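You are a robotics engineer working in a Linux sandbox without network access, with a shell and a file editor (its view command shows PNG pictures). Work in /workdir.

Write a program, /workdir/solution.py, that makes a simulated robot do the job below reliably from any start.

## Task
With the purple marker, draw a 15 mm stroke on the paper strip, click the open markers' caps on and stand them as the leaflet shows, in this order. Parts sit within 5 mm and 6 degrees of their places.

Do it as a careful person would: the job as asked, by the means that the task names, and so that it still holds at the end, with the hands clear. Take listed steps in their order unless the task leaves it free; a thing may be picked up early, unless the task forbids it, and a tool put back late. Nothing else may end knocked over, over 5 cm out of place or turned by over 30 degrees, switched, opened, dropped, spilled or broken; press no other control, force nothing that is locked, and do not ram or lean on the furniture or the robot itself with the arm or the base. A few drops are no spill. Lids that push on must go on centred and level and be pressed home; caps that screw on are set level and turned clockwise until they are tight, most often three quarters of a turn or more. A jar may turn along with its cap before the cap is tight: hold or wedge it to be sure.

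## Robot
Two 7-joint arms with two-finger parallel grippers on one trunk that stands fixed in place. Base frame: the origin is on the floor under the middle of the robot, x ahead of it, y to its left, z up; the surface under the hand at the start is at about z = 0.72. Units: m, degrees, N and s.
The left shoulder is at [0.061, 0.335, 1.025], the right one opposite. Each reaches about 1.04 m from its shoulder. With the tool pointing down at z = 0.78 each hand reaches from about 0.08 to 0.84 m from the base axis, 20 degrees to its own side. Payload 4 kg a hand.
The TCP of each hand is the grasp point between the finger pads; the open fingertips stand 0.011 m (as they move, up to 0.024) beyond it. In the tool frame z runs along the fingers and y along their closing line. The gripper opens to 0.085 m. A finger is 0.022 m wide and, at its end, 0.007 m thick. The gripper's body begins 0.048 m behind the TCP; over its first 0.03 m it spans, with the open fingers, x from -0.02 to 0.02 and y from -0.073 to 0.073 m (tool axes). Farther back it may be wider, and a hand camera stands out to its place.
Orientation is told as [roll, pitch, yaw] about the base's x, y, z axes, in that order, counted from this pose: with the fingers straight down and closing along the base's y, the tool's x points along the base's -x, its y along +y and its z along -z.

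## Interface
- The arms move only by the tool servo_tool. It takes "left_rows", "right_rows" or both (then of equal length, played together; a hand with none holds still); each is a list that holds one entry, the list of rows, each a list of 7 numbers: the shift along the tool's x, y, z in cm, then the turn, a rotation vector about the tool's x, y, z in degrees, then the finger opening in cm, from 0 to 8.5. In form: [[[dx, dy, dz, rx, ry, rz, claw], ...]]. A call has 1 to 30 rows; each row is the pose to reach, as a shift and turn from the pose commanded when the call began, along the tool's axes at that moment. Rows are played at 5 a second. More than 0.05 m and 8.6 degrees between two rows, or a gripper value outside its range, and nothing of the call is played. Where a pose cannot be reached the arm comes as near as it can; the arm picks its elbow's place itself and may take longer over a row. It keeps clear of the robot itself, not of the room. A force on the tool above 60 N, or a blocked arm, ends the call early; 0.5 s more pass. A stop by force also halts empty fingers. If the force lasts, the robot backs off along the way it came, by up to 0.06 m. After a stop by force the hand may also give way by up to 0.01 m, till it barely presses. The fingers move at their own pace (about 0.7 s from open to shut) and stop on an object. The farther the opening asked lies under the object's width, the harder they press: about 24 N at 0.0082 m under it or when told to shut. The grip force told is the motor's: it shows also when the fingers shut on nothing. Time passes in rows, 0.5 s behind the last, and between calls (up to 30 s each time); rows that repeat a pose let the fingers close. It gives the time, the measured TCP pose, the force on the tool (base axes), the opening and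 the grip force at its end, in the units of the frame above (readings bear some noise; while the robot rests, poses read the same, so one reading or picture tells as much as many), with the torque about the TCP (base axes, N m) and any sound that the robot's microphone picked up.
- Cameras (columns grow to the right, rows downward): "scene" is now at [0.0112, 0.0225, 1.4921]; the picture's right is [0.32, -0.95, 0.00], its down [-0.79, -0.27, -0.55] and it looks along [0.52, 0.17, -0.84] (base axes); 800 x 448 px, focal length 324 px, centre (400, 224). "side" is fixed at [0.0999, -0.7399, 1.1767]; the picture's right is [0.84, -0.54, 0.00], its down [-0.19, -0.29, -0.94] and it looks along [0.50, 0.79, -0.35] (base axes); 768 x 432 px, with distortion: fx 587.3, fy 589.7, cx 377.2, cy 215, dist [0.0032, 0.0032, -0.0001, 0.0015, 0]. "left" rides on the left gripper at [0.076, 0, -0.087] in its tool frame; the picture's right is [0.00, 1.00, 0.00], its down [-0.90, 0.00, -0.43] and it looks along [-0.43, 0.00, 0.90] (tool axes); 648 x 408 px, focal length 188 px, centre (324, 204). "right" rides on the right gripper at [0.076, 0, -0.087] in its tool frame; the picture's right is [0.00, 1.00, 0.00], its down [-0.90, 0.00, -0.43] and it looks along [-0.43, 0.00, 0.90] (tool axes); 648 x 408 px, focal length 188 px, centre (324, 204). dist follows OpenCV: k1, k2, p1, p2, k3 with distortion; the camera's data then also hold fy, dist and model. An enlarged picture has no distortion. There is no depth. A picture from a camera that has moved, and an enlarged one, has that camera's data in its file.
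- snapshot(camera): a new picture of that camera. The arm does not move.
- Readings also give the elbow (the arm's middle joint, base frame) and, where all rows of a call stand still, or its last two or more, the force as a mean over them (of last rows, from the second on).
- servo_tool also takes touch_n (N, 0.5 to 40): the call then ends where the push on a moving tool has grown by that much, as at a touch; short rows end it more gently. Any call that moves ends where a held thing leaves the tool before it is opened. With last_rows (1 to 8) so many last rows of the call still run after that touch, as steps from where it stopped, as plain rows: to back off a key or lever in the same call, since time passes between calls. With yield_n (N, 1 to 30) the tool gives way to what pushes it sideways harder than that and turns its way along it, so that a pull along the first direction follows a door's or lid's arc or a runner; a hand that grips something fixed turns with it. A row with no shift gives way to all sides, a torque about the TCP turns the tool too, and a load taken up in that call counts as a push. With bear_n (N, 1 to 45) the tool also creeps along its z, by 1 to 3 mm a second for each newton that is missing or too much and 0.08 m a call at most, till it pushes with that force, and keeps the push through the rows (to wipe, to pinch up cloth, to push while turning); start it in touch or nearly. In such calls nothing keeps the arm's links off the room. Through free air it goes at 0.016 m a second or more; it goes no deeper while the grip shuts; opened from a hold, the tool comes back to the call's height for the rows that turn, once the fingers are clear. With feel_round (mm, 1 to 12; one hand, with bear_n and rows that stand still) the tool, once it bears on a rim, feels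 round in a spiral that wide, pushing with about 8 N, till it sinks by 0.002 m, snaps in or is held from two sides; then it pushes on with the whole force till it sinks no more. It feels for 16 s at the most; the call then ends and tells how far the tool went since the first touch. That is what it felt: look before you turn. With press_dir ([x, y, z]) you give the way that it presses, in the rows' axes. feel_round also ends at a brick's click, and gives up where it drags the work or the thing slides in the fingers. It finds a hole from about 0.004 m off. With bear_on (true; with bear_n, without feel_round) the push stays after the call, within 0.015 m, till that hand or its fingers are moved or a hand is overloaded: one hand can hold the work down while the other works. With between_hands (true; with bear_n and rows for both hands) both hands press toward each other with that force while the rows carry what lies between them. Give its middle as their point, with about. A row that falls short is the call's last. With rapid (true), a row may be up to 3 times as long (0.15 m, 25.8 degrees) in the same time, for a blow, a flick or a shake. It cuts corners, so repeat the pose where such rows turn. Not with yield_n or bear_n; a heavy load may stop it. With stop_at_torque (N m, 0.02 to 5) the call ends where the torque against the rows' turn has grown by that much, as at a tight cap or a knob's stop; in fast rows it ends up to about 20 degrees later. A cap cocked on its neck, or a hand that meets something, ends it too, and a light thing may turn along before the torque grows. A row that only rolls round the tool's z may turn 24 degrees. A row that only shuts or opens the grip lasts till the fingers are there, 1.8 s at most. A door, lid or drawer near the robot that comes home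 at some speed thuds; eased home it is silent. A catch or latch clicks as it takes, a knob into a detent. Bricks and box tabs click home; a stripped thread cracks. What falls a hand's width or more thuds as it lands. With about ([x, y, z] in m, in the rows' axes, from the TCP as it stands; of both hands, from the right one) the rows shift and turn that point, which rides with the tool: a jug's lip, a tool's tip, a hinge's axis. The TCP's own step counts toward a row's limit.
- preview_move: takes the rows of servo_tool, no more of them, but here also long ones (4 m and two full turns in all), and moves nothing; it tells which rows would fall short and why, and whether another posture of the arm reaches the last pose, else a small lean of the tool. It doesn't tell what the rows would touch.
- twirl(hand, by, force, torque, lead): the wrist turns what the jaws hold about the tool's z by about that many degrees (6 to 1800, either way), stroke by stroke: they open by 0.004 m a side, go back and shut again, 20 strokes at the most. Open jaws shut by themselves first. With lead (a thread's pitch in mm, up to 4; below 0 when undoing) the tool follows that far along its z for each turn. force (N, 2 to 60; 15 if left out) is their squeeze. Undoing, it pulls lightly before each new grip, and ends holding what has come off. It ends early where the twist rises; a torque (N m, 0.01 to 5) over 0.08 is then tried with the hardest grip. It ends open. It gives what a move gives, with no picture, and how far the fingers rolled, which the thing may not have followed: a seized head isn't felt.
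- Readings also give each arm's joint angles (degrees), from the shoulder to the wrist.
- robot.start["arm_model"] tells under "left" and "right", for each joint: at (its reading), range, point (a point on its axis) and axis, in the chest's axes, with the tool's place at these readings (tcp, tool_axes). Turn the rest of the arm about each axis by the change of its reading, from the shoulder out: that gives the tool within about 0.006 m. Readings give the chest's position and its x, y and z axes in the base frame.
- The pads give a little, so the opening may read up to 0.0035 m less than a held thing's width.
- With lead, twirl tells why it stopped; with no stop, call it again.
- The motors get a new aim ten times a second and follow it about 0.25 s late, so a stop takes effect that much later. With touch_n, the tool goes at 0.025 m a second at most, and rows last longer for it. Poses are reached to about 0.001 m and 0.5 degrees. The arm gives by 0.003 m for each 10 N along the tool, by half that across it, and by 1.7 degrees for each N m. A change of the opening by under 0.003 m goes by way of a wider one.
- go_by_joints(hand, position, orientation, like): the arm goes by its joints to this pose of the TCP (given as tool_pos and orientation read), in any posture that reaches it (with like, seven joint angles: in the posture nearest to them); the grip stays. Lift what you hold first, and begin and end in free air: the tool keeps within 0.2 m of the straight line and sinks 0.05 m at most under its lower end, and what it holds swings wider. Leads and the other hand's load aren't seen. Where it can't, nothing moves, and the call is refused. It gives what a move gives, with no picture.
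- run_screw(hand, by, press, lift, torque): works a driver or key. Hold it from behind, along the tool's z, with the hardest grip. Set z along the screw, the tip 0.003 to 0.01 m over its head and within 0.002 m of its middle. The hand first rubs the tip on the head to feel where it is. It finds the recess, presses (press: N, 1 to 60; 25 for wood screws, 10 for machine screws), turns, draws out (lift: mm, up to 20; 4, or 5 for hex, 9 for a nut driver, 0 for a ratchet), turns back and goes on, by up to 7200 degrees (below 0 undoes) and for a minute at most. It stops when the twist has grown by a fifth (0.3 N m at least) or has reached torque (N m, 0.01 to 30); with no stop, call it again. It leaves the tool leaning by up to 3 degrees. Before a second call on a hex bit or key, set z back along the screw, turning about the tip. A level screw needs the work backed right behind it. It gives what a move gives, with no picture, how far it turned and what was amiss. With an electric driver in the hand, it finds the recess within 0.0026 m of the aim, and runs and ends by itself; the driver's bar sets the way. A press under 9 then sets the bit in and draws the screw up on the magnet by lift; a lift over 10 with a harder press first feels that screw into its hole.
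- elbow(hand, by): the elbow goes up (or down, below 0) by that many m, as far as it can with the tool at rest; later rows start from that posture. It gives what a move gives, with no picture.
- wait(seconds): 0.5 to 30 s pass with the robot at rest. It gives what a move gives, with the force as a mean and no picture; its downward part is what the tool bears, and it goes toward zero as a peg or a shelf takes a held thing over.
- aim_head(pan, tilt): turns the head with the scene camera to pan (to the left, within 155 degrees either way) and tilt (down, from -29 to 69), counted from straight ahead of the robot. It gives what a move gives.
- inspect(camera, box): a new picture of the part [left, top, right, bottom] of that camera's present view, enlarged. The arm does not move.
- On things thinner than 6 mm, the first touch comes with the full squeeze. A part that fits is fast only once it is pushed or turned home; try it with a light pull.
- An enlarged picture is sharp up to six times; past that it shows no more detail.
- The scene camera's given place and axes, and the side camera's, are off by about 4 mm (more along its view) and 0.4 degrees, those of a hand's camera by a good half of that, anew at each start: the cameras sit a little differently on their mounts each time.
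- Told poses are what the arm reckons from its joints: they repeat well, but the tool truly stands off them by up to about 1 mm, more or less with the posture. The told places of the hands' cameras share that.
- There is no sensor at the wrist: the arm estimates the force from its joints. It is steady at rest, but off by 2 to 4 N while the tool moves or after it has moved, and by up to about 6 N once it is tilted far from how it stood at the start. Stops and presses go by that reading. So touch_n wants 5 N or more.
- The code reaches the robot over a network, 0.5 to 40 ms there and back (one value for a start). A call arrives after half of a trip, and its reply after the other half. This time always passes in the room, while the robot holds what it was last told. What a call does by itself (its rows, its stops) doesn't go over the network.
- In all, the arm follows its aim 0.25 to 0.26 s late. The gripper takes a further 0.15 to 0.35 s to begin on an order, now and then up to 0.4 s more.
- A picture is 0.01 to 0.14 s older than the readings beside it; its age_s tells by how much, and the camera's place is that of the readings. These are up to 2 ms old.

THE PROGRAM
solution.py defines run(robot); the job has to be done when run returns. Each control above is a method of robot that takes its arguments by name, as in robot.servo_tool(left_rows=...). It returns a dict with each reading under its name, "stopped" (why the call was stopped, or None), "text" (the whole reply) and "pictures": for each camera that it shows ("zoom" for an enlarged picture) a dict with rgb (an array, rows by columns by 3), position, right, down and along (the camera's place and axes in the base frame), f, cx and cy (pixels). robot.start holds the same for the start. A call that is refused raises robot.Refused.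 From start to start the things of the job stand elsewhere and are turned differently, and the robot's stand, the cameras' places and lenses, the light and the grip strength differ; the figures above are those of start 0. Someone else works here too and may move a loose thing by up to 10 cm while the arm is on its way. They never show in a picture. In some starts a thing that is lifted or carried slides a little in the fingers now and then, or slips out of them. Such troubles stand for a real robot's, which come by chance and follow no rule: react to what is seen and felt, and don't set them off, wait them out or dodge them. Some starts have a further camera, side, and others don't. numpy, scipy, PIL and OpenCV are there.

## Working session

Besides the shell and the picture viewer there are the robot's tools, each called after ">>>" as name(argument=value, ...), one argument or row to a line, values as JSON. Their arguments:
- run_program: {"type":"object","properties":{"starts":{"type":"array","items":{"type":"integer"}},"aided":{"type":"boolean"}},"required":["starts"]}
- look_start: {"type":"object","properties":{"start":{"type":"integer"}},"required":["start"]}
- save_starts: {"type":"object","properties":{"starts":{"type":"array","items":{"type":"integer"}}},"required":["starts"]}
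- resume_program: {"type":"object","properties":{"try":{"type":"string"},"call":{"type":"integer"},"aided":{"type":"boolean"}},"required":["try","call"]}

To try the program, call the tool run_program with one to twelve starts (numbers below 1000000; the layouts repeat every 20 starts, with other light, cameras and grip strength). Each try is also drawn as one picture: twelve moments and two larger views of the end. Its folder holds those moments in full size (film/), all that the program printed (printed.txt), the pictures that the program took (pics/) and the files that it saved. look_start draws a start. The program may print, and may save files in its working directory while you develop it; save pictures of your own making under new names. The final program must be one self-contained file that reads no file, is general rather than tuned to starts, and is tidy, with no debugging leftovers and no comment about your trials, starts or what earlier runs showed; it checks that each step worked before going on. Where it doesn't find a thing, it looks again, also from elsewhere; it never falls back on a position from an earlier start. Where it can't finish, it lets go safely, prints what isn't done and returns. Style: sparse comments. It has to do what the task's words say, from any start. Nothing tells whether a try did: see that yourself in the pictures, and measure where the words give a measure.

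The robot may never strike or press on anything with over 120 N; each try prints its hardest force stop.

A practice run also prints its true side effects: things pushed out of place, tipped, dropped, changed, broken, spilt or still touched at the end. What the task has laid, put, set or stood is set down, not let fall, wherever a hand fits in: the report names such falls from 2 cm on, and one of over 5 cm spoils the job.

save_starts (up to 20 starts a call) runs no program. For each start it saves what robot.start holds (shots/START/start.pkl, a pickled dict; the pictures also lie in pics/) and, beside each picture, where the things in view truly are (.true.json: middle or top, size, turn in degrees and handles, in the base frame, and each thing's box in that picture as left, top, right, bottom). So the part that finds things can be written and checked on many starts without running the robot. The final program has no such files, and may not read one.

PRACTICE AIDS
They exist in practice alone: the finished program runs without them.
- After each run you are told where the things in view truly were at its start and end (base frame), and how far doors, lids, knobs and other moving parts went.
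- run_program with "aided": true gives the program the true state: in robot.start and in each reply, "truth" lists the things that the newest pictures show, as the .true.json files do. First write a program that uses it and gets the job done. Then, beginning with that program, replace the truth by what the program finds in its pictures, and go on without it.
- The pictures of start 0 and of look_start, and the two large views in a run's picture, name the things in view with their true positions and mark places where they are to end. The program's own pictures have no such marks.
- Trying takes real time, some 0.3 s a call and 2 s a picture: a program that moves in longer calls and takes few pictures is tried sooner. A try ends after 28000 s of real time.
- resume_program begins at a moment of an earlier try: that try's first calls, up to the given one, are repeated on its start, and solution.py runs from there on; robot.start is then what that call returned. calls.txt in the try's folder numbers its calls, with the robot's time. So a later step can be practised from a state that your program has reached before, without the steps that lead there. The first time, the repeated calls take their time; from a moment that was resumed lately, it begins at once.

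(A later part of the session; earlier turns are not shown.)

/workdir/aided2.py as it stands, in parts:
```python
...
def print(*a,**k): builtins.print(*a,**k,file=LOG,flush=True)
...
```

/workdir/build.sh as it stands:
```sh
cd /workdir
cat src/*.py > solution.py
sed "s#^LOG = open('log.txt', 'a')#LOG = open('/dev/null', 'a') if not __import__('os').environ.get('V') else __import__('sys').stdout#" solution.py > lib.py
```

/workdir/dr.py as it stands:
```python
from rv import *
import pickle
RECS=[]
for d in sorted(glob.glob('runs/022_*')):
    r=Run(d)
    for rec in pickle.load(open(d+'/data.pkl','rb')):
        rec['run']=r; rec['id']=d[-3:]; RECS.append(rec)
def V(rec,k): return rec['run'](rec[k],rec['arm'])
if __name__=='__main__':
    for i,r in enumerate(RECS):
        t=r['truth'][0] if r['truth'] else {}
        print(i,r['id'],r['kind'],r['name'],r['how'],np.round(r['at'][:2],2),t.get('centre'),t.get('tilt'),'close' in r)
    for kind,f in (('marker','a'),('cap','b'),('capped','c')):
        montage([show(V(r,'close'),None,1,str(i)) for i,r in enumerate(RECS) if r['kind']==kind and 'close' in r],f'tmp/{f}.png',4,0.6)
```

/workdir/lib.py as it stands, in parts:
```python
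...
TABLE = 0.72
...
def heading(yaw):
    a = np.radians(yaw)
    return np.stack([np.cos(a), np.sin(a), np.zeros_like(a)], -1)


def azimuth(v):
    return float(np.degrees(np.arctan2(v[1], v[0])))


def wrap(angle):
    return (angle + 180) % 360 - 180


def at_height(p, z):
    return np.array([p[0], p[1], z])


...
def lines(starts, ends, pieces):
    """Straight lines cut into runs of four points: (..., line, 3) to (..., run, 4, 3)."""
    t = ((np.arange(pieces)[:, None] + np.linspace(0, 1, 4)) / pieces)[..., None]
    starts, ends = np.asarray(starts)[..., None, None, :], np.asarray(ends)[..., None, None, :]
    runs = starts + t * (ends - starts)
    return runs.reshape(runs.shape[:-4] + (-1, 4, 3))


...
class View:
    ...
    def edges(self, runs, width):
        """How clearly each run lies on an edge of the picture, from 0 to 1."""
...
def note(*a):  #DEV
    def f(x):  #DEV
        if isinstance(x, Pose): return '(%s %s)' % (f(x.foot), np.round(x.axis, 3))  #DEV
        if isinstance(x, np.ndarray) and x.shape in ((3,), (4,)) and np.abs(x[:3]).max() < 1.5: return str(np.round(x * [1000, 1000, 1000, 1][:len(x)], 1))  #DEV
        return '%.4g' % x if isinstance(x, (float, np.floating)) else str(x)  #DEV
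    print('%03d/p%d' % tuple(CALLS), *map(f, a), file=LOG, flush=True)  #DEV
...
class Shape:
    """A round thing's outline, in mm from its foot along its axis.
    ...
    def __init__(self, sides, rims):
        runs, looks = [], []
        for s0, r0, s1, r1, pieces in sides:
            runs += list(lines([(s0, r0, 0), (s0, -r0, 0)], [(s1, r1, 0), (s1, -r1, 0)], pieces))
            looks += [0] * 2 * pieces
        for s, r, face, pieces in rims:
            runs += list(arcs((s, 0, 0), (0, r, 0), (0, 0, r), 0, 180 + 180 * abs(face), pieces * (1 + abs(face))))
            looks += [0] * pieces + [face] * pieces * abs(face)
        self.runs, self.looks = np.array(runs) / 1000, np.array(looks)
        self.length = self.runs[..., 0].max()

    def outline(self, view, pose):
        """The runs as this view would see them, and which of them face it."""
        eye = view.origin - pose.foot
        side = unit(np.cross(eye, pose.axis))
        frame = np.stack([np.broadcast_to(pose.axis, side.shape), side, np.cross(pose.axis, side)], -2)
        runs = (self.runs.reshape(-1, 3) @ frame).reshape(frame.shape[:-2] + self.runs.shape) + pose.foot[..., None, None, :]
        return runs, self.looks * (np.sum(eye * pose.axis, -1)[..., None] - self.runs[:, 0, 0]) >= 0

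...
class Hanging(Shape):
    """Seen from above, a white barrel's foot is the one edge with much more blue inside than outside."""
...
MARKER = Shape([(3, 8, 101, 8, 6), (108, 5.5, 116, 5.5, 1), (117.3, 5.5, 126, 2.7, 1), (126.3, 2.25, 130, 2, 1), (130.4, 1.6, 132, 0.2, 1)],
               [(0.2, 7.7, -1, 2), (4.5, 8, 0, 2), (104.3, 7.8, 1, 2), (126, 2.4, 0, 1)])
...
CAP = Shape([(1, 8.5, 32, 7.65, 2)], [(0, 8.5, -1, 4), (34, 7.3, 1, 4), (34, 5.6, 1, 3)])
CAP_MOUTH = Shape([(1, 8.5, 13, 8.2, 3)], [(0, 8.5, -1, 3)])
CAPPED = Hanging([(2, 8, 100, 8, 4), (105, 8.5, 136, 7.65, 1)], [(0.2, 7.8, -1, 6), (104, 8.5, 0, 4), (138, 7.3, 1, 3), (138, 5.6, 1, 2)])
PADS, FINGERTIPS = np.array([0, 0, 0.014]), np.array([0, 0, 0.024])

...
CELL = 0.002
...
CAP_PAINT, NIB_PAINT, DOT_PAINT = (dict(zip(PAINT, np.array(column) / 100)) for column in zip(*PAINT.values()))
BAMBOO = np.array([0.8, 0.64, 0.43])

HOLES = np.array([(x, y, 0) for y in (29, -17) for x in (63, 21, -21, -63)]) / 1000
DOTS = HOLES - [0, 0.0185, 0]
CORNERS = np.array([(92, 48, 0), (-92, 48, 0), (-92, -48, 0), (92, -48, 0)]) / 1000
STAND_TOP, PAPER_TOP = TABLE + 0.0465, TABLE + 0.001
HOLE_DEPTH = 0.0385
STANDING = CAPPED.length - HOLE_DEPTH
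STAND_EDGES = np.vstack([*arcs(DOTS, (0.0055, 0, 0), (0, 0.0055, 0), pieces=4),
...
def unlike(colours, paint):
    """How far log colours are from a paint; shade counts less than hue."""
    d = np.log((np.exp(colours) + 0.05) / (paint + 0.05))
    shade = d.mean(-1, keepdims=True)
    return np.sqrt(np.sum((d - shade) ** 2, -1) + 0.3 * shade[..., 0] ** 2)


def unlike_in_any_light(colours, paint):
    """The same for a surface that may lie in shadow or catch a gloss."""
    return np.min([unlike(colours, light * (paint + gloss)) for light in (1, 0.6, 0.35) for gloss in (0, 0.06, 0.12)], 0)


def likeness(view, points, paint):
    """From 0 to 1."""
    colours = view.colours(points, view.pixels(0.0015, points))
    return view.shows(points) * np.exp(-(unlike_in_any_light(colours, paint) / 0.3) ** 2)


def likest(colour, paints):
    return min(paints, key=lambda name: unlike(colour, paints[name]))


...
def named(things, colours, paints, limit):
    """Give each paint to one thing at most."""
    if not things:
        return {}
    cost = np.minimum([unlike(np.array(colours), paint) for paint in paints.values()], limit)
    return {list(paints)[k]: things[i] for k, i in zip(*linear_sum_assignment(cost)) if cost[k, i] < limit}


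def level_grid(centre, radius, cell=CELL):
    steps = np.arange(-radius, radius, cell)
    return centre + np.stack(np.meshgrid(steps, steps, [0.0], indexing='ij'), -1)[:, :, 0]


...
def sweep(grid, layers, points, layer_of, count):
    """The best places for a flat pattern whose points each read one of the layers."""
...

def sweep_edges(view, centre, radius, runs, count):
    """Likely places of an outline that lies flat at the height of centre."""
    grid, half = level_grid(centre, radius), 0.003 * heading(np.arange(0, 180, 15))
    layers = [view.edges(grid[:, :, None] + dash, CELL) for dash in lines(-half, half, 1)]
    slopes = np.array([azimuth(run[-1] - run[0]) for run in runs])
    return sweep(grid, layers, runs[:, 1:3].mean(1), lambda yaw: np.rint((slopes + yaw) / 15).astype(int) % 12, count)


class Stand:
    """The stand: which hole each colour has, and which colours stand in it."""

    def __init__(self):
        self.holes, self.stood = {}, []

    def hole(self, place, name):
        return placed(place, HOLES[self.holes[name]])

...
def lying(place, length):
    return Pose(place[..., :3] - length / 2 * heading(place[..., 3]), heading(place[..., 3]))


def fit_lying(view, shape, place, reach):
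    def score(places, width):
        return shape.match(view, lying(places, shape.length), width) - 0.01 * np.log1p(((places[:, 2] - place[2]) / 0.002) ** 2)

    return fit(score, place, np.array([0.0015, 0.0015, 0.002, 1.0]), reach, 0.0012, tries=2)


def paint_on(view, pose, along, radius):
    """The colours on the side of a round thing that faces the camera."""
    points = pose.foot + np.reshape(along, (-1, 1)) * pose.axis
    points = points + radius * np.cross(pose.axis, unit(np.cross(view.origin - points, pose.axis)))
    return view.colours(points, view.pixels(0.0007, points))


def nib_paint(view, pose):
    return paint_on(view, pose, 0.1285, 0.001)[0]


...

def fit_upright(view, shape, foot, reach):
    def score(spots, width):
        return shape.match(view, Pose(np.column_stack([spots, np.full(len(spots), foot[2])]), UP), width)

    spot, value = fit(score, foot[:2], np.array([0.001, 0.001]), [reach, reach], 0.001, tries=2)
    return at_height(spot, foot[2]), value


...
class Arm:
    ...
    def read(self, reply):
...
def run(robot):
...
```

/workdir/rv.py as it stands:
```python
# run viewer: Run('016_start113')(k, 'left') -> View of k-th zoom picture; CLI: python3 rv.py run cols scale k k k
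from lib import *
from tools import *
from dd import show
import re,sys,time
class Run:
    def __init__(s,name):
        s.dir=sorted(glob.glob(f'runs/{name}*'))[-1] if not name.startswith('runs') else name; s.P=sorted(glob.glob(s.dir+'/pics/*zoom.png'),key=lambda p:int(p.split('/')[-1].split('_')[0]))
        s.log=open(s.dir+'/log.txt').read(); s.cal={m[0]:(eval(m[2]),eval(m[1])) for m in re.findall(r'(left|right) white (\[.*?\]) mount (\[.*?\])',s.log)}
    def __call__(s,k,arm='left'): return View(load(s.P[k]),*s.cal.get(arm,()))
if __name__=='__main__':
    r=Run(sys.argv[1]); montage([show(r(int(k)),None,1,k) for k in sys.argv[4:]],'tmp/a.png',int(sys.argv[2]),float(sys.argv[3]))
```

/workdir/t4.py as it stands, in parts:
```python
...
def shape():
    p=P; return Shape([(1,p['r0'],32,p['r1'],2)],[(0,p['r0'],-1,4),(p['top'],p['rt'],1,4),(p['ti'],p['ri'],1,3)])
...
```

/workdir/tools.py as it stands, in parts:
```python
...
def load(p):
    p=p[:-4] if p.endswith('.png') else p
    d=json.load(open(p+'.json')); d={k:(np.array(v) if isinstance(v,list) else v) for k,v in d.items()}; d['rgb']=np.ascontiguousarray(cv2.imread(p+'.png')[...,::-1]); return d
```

```bash
cd /workdir && python3 - <<'E'
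s=open('src/c_shapes.py').read()
old=s[s.index('CAPPED = Hanging('):s.index('PADS, FINGERTIPS')]
s=s.replace(old,'''CAP_ASIDE = Shape([(0.5, 8.5, 4.5, 8.5, 2), (7, 8, 32, 7.5, 4)], [(0, 8.3, -1, 3), (0, 6.7, -1, 2), (34, 7.2, 1, 3), (34, 5.6, 1, 2)])
CAPPED, HANGING = (kind([(2, 8, 100, 8, 4), (105, 8.5, 136, 7.65, 1)], [(0.2, 7.8, -1, 6), (104, 8.5, 0, 4), (138, 7.3, 1, 3), (138, 5.6, 1, 2)])
                   for kind in (Shape, Hanging))
BARREL = CAPPED.length - CAP.length
''')
s=s.replace('''        self.length = self.runs[..., 0].max()
''','''        self.length = self.runs[..., 0].max()
        self.flat = self.runs * [1, 1, 0] - [self.length / 2, 0, 0]
''')
open('src/c_shapes.py','w').write(s)

s=open('src/d_find.py').read()
s=s.replace('''BAMBOO = np.array([0.8, 0.64, 0.43])
''','''BAMBOO = np.array([0.8, 0.64, 0.43])

# What may have to be picked up lying: where it is painted (along it, at what radius) and where it is gripped.
Part = namedtuple('Part', 'name shape paints painted radius held_at')
OPEN_MARKER = Part('marker', MARKER, NIB_PAINT, np.array([0.1285]), 0.001, 0.058)
LOOSE_CAP = Part('cap', CAP_ASIDE, CAP_PAINT, np.array([0.008, 0.017, 0.026]), 0.008, 0.022)
CAPPED_MARKER = Part('capped marker', CAPPED, CAP_PAINT, BARREL + LOOSE_CAP.painted, 0.008, BARREL + LOOSE_CAP.held_at)
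''')
old=s[s.index('def sweep_edges('):s.index('class Stand:')]
s=s.replace(old,'''def sweep_edges(view, centre, radius, runs, count, marks=(), paint=None):
    """Likely places of an outline that lies flat at the height of centre and may have painted marks."""
    grid, half = level_grid(centre, radius), 0.003 * heading(np.arange(0, 180, 15))
    layers = [view.edges(grid[:, :, None] + dash, CELL) for dash in lines(-half, half, 1)]
    if paint is not None:
        layers.append(4 * likeness(view, grid, paint))
    slopes = np.array([azimuth(run[-1] - run[0]) for run in runs])
    points = np.vstack([runs[:, 1:3].mean(1), *marks])
    return sweep(grid, layers, points, lambda yaw: [*np.rint((slopes + yaw) / 15).astype(int) % 12, *[12] * len(marks)], count)


''')
old=s[s.index('def nib_paint('):s.index('def fit_upright(')]
s=s.replace(old,'''def paint_of(view, part, place):
    return np.median(paint_on(view, lying(place, part.shape.length), part.painted, part.radius), 0)


def find_markers(view, centre, radius, names):
    """The open markers in the tray."""
    places, colours = [], []
    for place in sweep_edges(view, at_height(centre, TABLE + 0.018), radius, MARKER.flat, 30):
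        if np.percentile(paint_on(view, lying(place, MARKER.length), np.arange(0.01, 0.12, 0.003), 0.008).mean(1), 30) > -1.0:
            place, score = fit_lying(view, MARKER, place, [2, 1, 0, 1])
            if score > 0.62 and all(np.linalg.norm(place[:3] - other[:3]) > 0.01 for other in places):
                places.append(place)
                colours.append(paint_of(view, OPEN_MARKER, place))
                note(' marker', place, round(score, 2), likest(colours[-1], NIB_PAINT), round(float(unlike(colours[-1], NIB_PAINT[likest(colours[-1], NIB_PAINT)])), 2))  #DEV
    return named(places, colours, {name: NIB_PAINT[name] for name in names}, 0.5)


def fit_either_way(view, shape, place, reach):
    return max((fit_lying(view, shape, place + [0, 0, 0, turn], reach) for turn in (0, 180)), key=lambda pair: pair[1])


def find_fallen(view, centre, radius, part, name):
    """A part that lies loose on the table."""
    paint, tries = part.paints[name], []
    marks = np.outer(part.painted - part.shape.length / 2, [1, 0, 0])
    for place in sweep_edges(view, at_height(centre, TABLE + 0.0085), radius, part.shape.flat, 20, marks, paint):
        place, score = fit_either_way(view, part.shape, place, [2, 2, 0, 2])
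        tries.append((score - 0.5 * unlike_in_any_light(paint_of(view, part, place), paint), place))
    score, place = max(tries, key=lambda pair: pair[0])
    note(name, 'fallen', part.name, place, sorted([round(float(t[0]), 2) for t in tries])[::-1][:4])  #DEV
    return {name: place} if score > 0.4 else {}


''')
open('src/d_find.py','w').write(s)
E
sh build.sh; cat > t25.py <<'E'
from dr import *
import lib
from multiprocessing import Pool
cv2.setNumThreads(1)
P=pickle.load(open('tmp/places2.pkl','rb'))
PART={'marker':OPEN_MARKER,'cap':LOOSE_CAP,'capped':CAPPED_MARKER}
def f(i):
    r=RECS[i]; o=[]
    for k,spot,rad in (('wide',at_height(r['at'],TABLE),0.26),('near',P[i][:3],0.143)):
        if k not in r: continue
        v=V(r,k); t=time.time(); got=[]
        lib.note=lambda *a: got.append(a)
        for n in (r['name'],'brown','grey'): find_fallen(v,spot,rad,PART[r['kind']],n)
        o.append('%s off %d/%d %s neg %s %s'%(k,1000*np.linalg.norm(got[0][3][:2]-P[i][:2]),wrap(got[0][3][3]-P[i][3]),got[0][4][:3],got[1][4][0],got[2][4][0]))
    return '%d %s %s '%(i,r['kind'],r['name'])+' | '.join(o)+' %.0fs'%((time.time()-t)/3)
with Pool(4) as p: print('\n'.join(sorted(p.map(f,list(P)),key=lambda s:s.split()[1])))
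E
nproc; time python3 t25.py
```

```text
2
3 cap orange wide off 3/-1 [0.52, 0.38, 0.38] neg 0.52 0.49 | near off 3/1 [0.56, 0.16, 0.09] neg 0.39 0.33 6s
5 cap purple wide off 1/0 [0.56, 0.46, 0.44] neg 0.51 0.58 | near off 3/169 [0.45, 0.43, 0.23] neg 0.39 0.47 6s
7 cap yellow wide off 2/177 [0.64, 0.22, 0.16] neg 0.5 0.58 | near off 3/0 [0.63, 0.22, -0.06] neg 0.5 0.47 5s
12 cap teal wide off 1/3 [0.5, 0.24, 0.24] neg 0.6 0.57 | near off 1/3 [0.48, 0.17, 0.09] neg 0.34 0.47 6s
14 cap purple wide off 1/0 [0.63, 0.48, 0.42] neg 0.49 0.57 | near off 68/-175 [0.46, 0.45, 0.3] neg 0.34 0.46 5s
16 cap yellow wide off 1/177 [0.69, 0.35, 0.32] neg 0.54 0.57 | near off 2/0 [0.66, -0.1, -0.11] neg 0.41 0.47 6s
23 cap purple wide off 1/0 [0.58, 0.46, 0.41] neg 0.48 0.59 | near off 0/0 [0.6, 0.27, 0.24] neg 0.27 0.57 5s
25 cap orange wide off 0/2 [0.63, 0.43, 0.37] neg 0.51 0.54 | near off 0/1 [0.65, 0.36, 0.2] neg 0.4 0.35 5s
30 cap teal wide off 4/1 [0.67, 0.34, 0.31] neg 0.57 0.56 | near off 3/1 [0.63, 0.25, 0.17] neg 0.37 0.45 5s
32 cap yellow wide off 2/0 [0.68, 0.25, 0.21] neg 0.49 0.58 | near off 3/-168 [0.61, 0.15, 0.13] neg 0.39 0.48 5s
34 cap lime wide off 0/-177 [0.62, 0.37, 0.36] neg 0.51 0.54 | near off 1/-176 [0.59, 0.33, 0.3] neg 0.36 0.47 5s
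39 cap purple wide off 232/-27 [0.53, 0.51, 0.46] neg 0.55 0.6 | near off 0/4 [0.51, 0.37, 0.07] neg 0.42 0.38 6s
41 cap teal wide off 0/178 [0.64, 0.5, 0.41] neg 0.48 0.67 | near off 102/-146 [0.52, 0.49, 0.37] neg 0.4 0.49 6s
43 cap yellow wide off 0/178 [0.67, 0.33, 0.13] neg 0.55 0.58 | near off 1/0 [0.72, 0.21, -0.07] neg 0.43 0.47 6s
48 cap purple wide off 0/175 [0.7, 0.46, 0.42] neg 0.53 0.63 | near off 1/176 [0.61, 0.2, 0.16] neg 0.15 0.38 3s
50 cap orange wide off 3/7 [0.61, 0.36, 0.33] neg 0.52 0.54 | near off 2/6 [0.59, 0.15, 0.12] neg 0.3 0.42 3s
52 cap yellow wide off 3/0 [0.63, 0.43, 0.26] neg 0.48 0.59 | near off 2/0 [0.61, 0.3, 0.18] neg 0.38 0.46 5s
9 capped lime wide off 4/0 [0.54, 0.35, 0.34] neg 0.46 0.65 | near off 3/0 [0.5, 0.27, 0.22] neg 0.28 0.39 6s
11 capped pink wide off 6/0 [0.52, 0.43, 0.42] neg 0.52 0.52 | near off 5/0 [0.54, 0.28, 0.22] neg 0.29 0.36 5s
19 capped pink wide off 1/0 [0.5, 0.41, 0.31] neg 0.44 0.49 | near off 0/0 [0.5, 0.3, 0.19] neg 0.25 0.31 5s
27 capped orange wide off 1/0 [0.55, 0.36, 0.35] neg 0.49 0.66 | near off 1/0 [0.54, 0.29, 0.19] neg 0.31 0.39 6s
36 capped pink wide off 2/0 [0.52, 0.51, 0.51] neg 0.48 0.66 | near off 2/0 [0.51, 0.31, 0.31] neg 0.26 0.43 6s
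38 capped orange wide off 2/0 [0.59, 0.41, 0.4] neg 0.51 0.54 | near off 0/0 [0.56, 0.25, 0.2] neg 0.48 0.43 5s
45 capped lime wide off 334/-53 [0.42, 0.34, 0.28] neg 0.56 0.57 | near off 0/0 [0.63, 0.22, 0.11] neg 0.27 0.38 5s
4 marker orange wide off 130/74 [0.34, 0.34, 0.32] neg 0.39 0.46 | near off 0/0 [0.54, 0.29, 0.21] neg 0.32 0.36 5s
13 marker teal wide off 256/-113 [0.42, 0.35, 0.33] neg 0.52 0.66 | near off 0/0 [0.38, 0.08, 0.06] neg 0.28 0.3 5s
31 marker teal wide off 175/68 [0.47, 0.43, 0.39] neg 0.56 0.72 | near off 0/0 [0.56, 0.32, 0.27] neg 0.42 0.37 5s
40 marker purple wide off 0/0 [0.54, 0.44, 0.38] neg 0.47 0.59 | near off 0/0 [0.63, 0.36, 0.35] neg 0.33 0.42 5s
49 marker purple wide off 280/93 [0.33, 0.31, 0.3] neg 0.55 0.49 | near off 0/0 [0.61, 0.19, 0.17] neg 0.29 0.39 5s
real	4m19.830s
user	8m27.507s
sys	0m1.882s
```

```bash
cd /workdir && cat > t26.py <<'E'
from dr import *
import lib
from multiprocessing import Pool
cv2.setNumThreads(1)
P=pickle.load(open('tmp/places2.pkl','rb'))
PART={'marker':OPEN_MARKER,'cap':LOOSE_CAP,'capped':CAPPED_MARKER}
def f(i):
    r=RECS[i]; o=[]
    if 'near' not in r: return o
    v=V(r,'near'); part=PART[r['kind']]; marks=np.outer(part.painted - part.shape.length / 2, [1, 0, 0])
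    for n in (r['name'],'brown','grey'):
        for place in sweep_edges(v, at_height(P[i], TABLE + 0.0085), 0.143, part.shape.flat, 8, marks, part.paints[n]):
            place, score = fit_either_way(v, part.shape, place, [2, 2, 0, 2])
            o.append((i,n,place,score))
    return o
with Pool(2) as p: pickle.dump(sum(p.map(f,list(P)),[]),open('tmp/cands.pkl','wb'))
E
time python3 t26.py; cat > t27.py <<'E'
from dr import *
P=pickle.load(open('tmp/places2.pkl','rb')); C=pickle.load(open('tmp/cands.pkl','rb'))
PART={'marker':OPEN_MARKER,'cap':LOOSE_CAP,'capped':CAPPED_MARKER}
VS={}; rows=[]
for i,n,place,score in C:
    r=RECS[i]; v=VS.setdefault(i,None) or V(r,'near'); VS[i]=v; part=PART[r['kind']]; pose=lying(place,part.shape.length)
    true=n==r['name'] and np.linalg.norm(place[:2]-P[i][:2])<0.008
    runs,shown=part.shape.outline(v,pose); e=np.sort(v.edges(runs[shown],0.0006))
    c=paint_of(v,part,place); bar=np.exp(np.median(paint_on(v,pose,np.arange(0.01,0.1,0.003),0.008),0))
    rows.append((r['kind'],true,i,n,score,e[:len(e)//2].mean(),unlike(c,part.paints[n]),unlike_in_any_light(c,part.paints[n]),bar.min(),np.exp(c)*100))
for kind in PART:
    R=[x for x in rows if x[0]==kind]; m=lambda x:(x[4]+x[5])/2-0.5*x[6]
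    R.sort(key=m,reverse=True); k=0
    for x in R:
        if x[1] or k<7: print(kind,'T' if x[1] else '-',x[2],x[3],'%.2f |'%m(x),*['%.2f'%y for y in x[4:9]],x[9].round())
        k+=not x[1]
E
python3 t27.py
```

```text
marker T 40 purple 0.57 | 0.66 0.57 0.08 0.06 0.87 [32. 21. 49.]
marker T 49 purple 0.55 | 0.64 0.61 0.15 0.07 0.92 [39. 26. 62.]
marker T 4 orange 0.46 | 0.66 0.61 0.36 0.24 0.96 [101.  48.  23.]
marker T 31 teal 0.43 | 0.60 0.48 0.21 0.07 0.96 [18. 47. 49.]
marker - 40 grey 0.37 | 0.66 0.57 0.49 0.49 0.87 [32. 21. 49.]
marker - 49 grey 0.37 | 0.64 0.61 0.51 0.51 0.92 [39. 26. 62.]
marker - 4 brown 0.29 | 0.66 0.61 0.70 0.69 0.96 [101.  48.  23.]
marker - 40 grey 0.25 | 0.42 0.27 0.20 0.07 0.73 [27. 27. 26.]
marker T 13 teal 0.25 | 0.48 0.41 0.39 0.20 0.97 [28. 67. 71.]
marker - 40 grey 0.25 | 0.38 0.20 0.08 0.08 0.24 [36. 35. 35.]
marker - 40 purple 0.24 | 0.38 0.21 0.11 0.04 0.29 [33. 22. 50.]
marker - 31 teal 0.23 | 0.41 0.22 0.16 0.16 0.66 [ 9. 40. 42.]
cap T 43 yellow 0.70 | 0.73 0.70 0.02 0.02 0.34 [95. 77.  6.]
cap T 16 yellow 0.65 | 0.72 0.69 0.11 0.11 0.33 [91. 74.  5.]
cap T 30 teal 0.62 | 0.66 0.65 0.07 0.07 0.26 [17. 67. 71.]
cap T 48 purple 0.58 | 0.63 0.55 0.03 0.03 0.78 [39. 21. 65.]
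cap T 52 yellow 0.57 | 0.69 0.61 0.16 0.16 0.39 [77. 62.  6.]
cap T 7 yellow 0.56 | 0.71 0.66 0.25 0.16 0.37 [76. 61.  7.]
cap T 25 orange 0.55 | 0.69 0.66 0.25 0.10 0.96 [96. 42. 12.]
cap T 34 lime 0.52 | 0.66 0.53 0.14 0.14 0.38 [39. 68. 14.]
cap T 23 purple 0.51 | 0.65 0.56 0.18 0.10 0.32 [52. 33. 84.]
cap T 32 yellow 0.50 | 0.67 0.62 0.29 0.12 0.36 [65. 53.  6.]
cap T 41 teal 0.46 | 0.54 0.48 0.10 0.10 0.88 [14. 53. 57.]
cap - 14 purple 0.44 | 0.70 0.65 0.48 0.48 0.65 [19. 20. 65.]
cap - 43 grey 0.43 | 0.49 0.41 0.03 0.03 0.54 [51. 52. 53.]
cap T 50 orange 0.43 | 0.62 0.59 0.35 0.07 0.41 [89. 40. 14.]
cap T 5 purple 0.42 | 0.50 0.44 0.10 0.10 0.91 [43. 23. 74.]
cap T 14 purple 0.40 | 0.49 0.40 0.08 0.08 0.23 [43. 23. 73.]
cap T 3 orange 0.40 | 0.61 0.56 0.37 0.10 0.98 [99. 45. 16.]
cap - 5 purple 0.39 | 0.68 0.60 0.49 0.49 0.64 [18. 19. 65.]
cap T 39 purple 0.39 | 0.59 0.55 0.36 0.15 0.62 [56. 43. 79.]
cap - 23 grey 0.39 | 0.60 0.33 0.15 0.05 0.48 [70. 70. 72.]
cap - 14 grey 0.39 | 0.49 0.35 0.07 0.07 0.91 [46. 46. 47.]
cap - 16 grey 0.38 | 0.48 0.31 0.02 0.02 0.98 [53. 54. 57.]
cap - 41 grey 0.38 | 0.50 0.35 0.10 0.03 0.86 [63. 62. 64.]
cap T 12 teal 0.33 | 0.63 0.63 0.60 0.30 0.95 [42. 77. 82.]
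capped T 45 lime 0.60 | 0.65 0.59 0.04 0.04 1.08 [45. 77. 18.]
capped T 11 pink 0.50 | 0.57 0.50 0.07 0.07 0.90 [115.  57.  82.]
capped T 27 orange 0.50 | 0.60 0.52 0.12 0.12 0.85 [82. 35.  8.]
capped T 36 pink 0.47 | 0.58 0.51 0.15 0.15 1.01 [105.  45.  72.]
capped T 19 pink 0.47 | 0.58 0.51 0.16 0.16 0.97 [105.  44.  73.]
capped T 38 orange 0.38 | 0.61 0.54 0.40 0.11 0.58 [85. 39. 15.]
capped T 9 lime 0.34 | 0.57 0.51 0.40 0.15 0.80 [59. 88. 39.]
capped - 38 grey 0.29 | 0.49 0.32 0.22 0.13 0.15 [82. 80. 80.]
capped - 11 grey 0.27 | 0.57 0.50 0.53 0.50 0.90 [114.  56.  82.]
capped - 9 grey 0.27 | 0.36 0.24 0.07 0.07 0.17 [54. 54. 53.]
capped - 9 grey 0.26 | 0.57 0.51 0.57 0.56 0.80 [59. 88. 39.]
capped - 38 brown 0.25 | 0.54 0.40 0.43 0.13 0.56 [45. 36. 27.]
capped - 38 grey 0.24 | 0.39 0.17 0.08 0.06 0.34 [59. 59. 58.]
capped - 36 grey 0.23 | 0.57 0.48 0.57 0.55 1.01 [105.  46.  72.]
real	0m58.602s
user	1m47.853s
sys	0m0.613s
```

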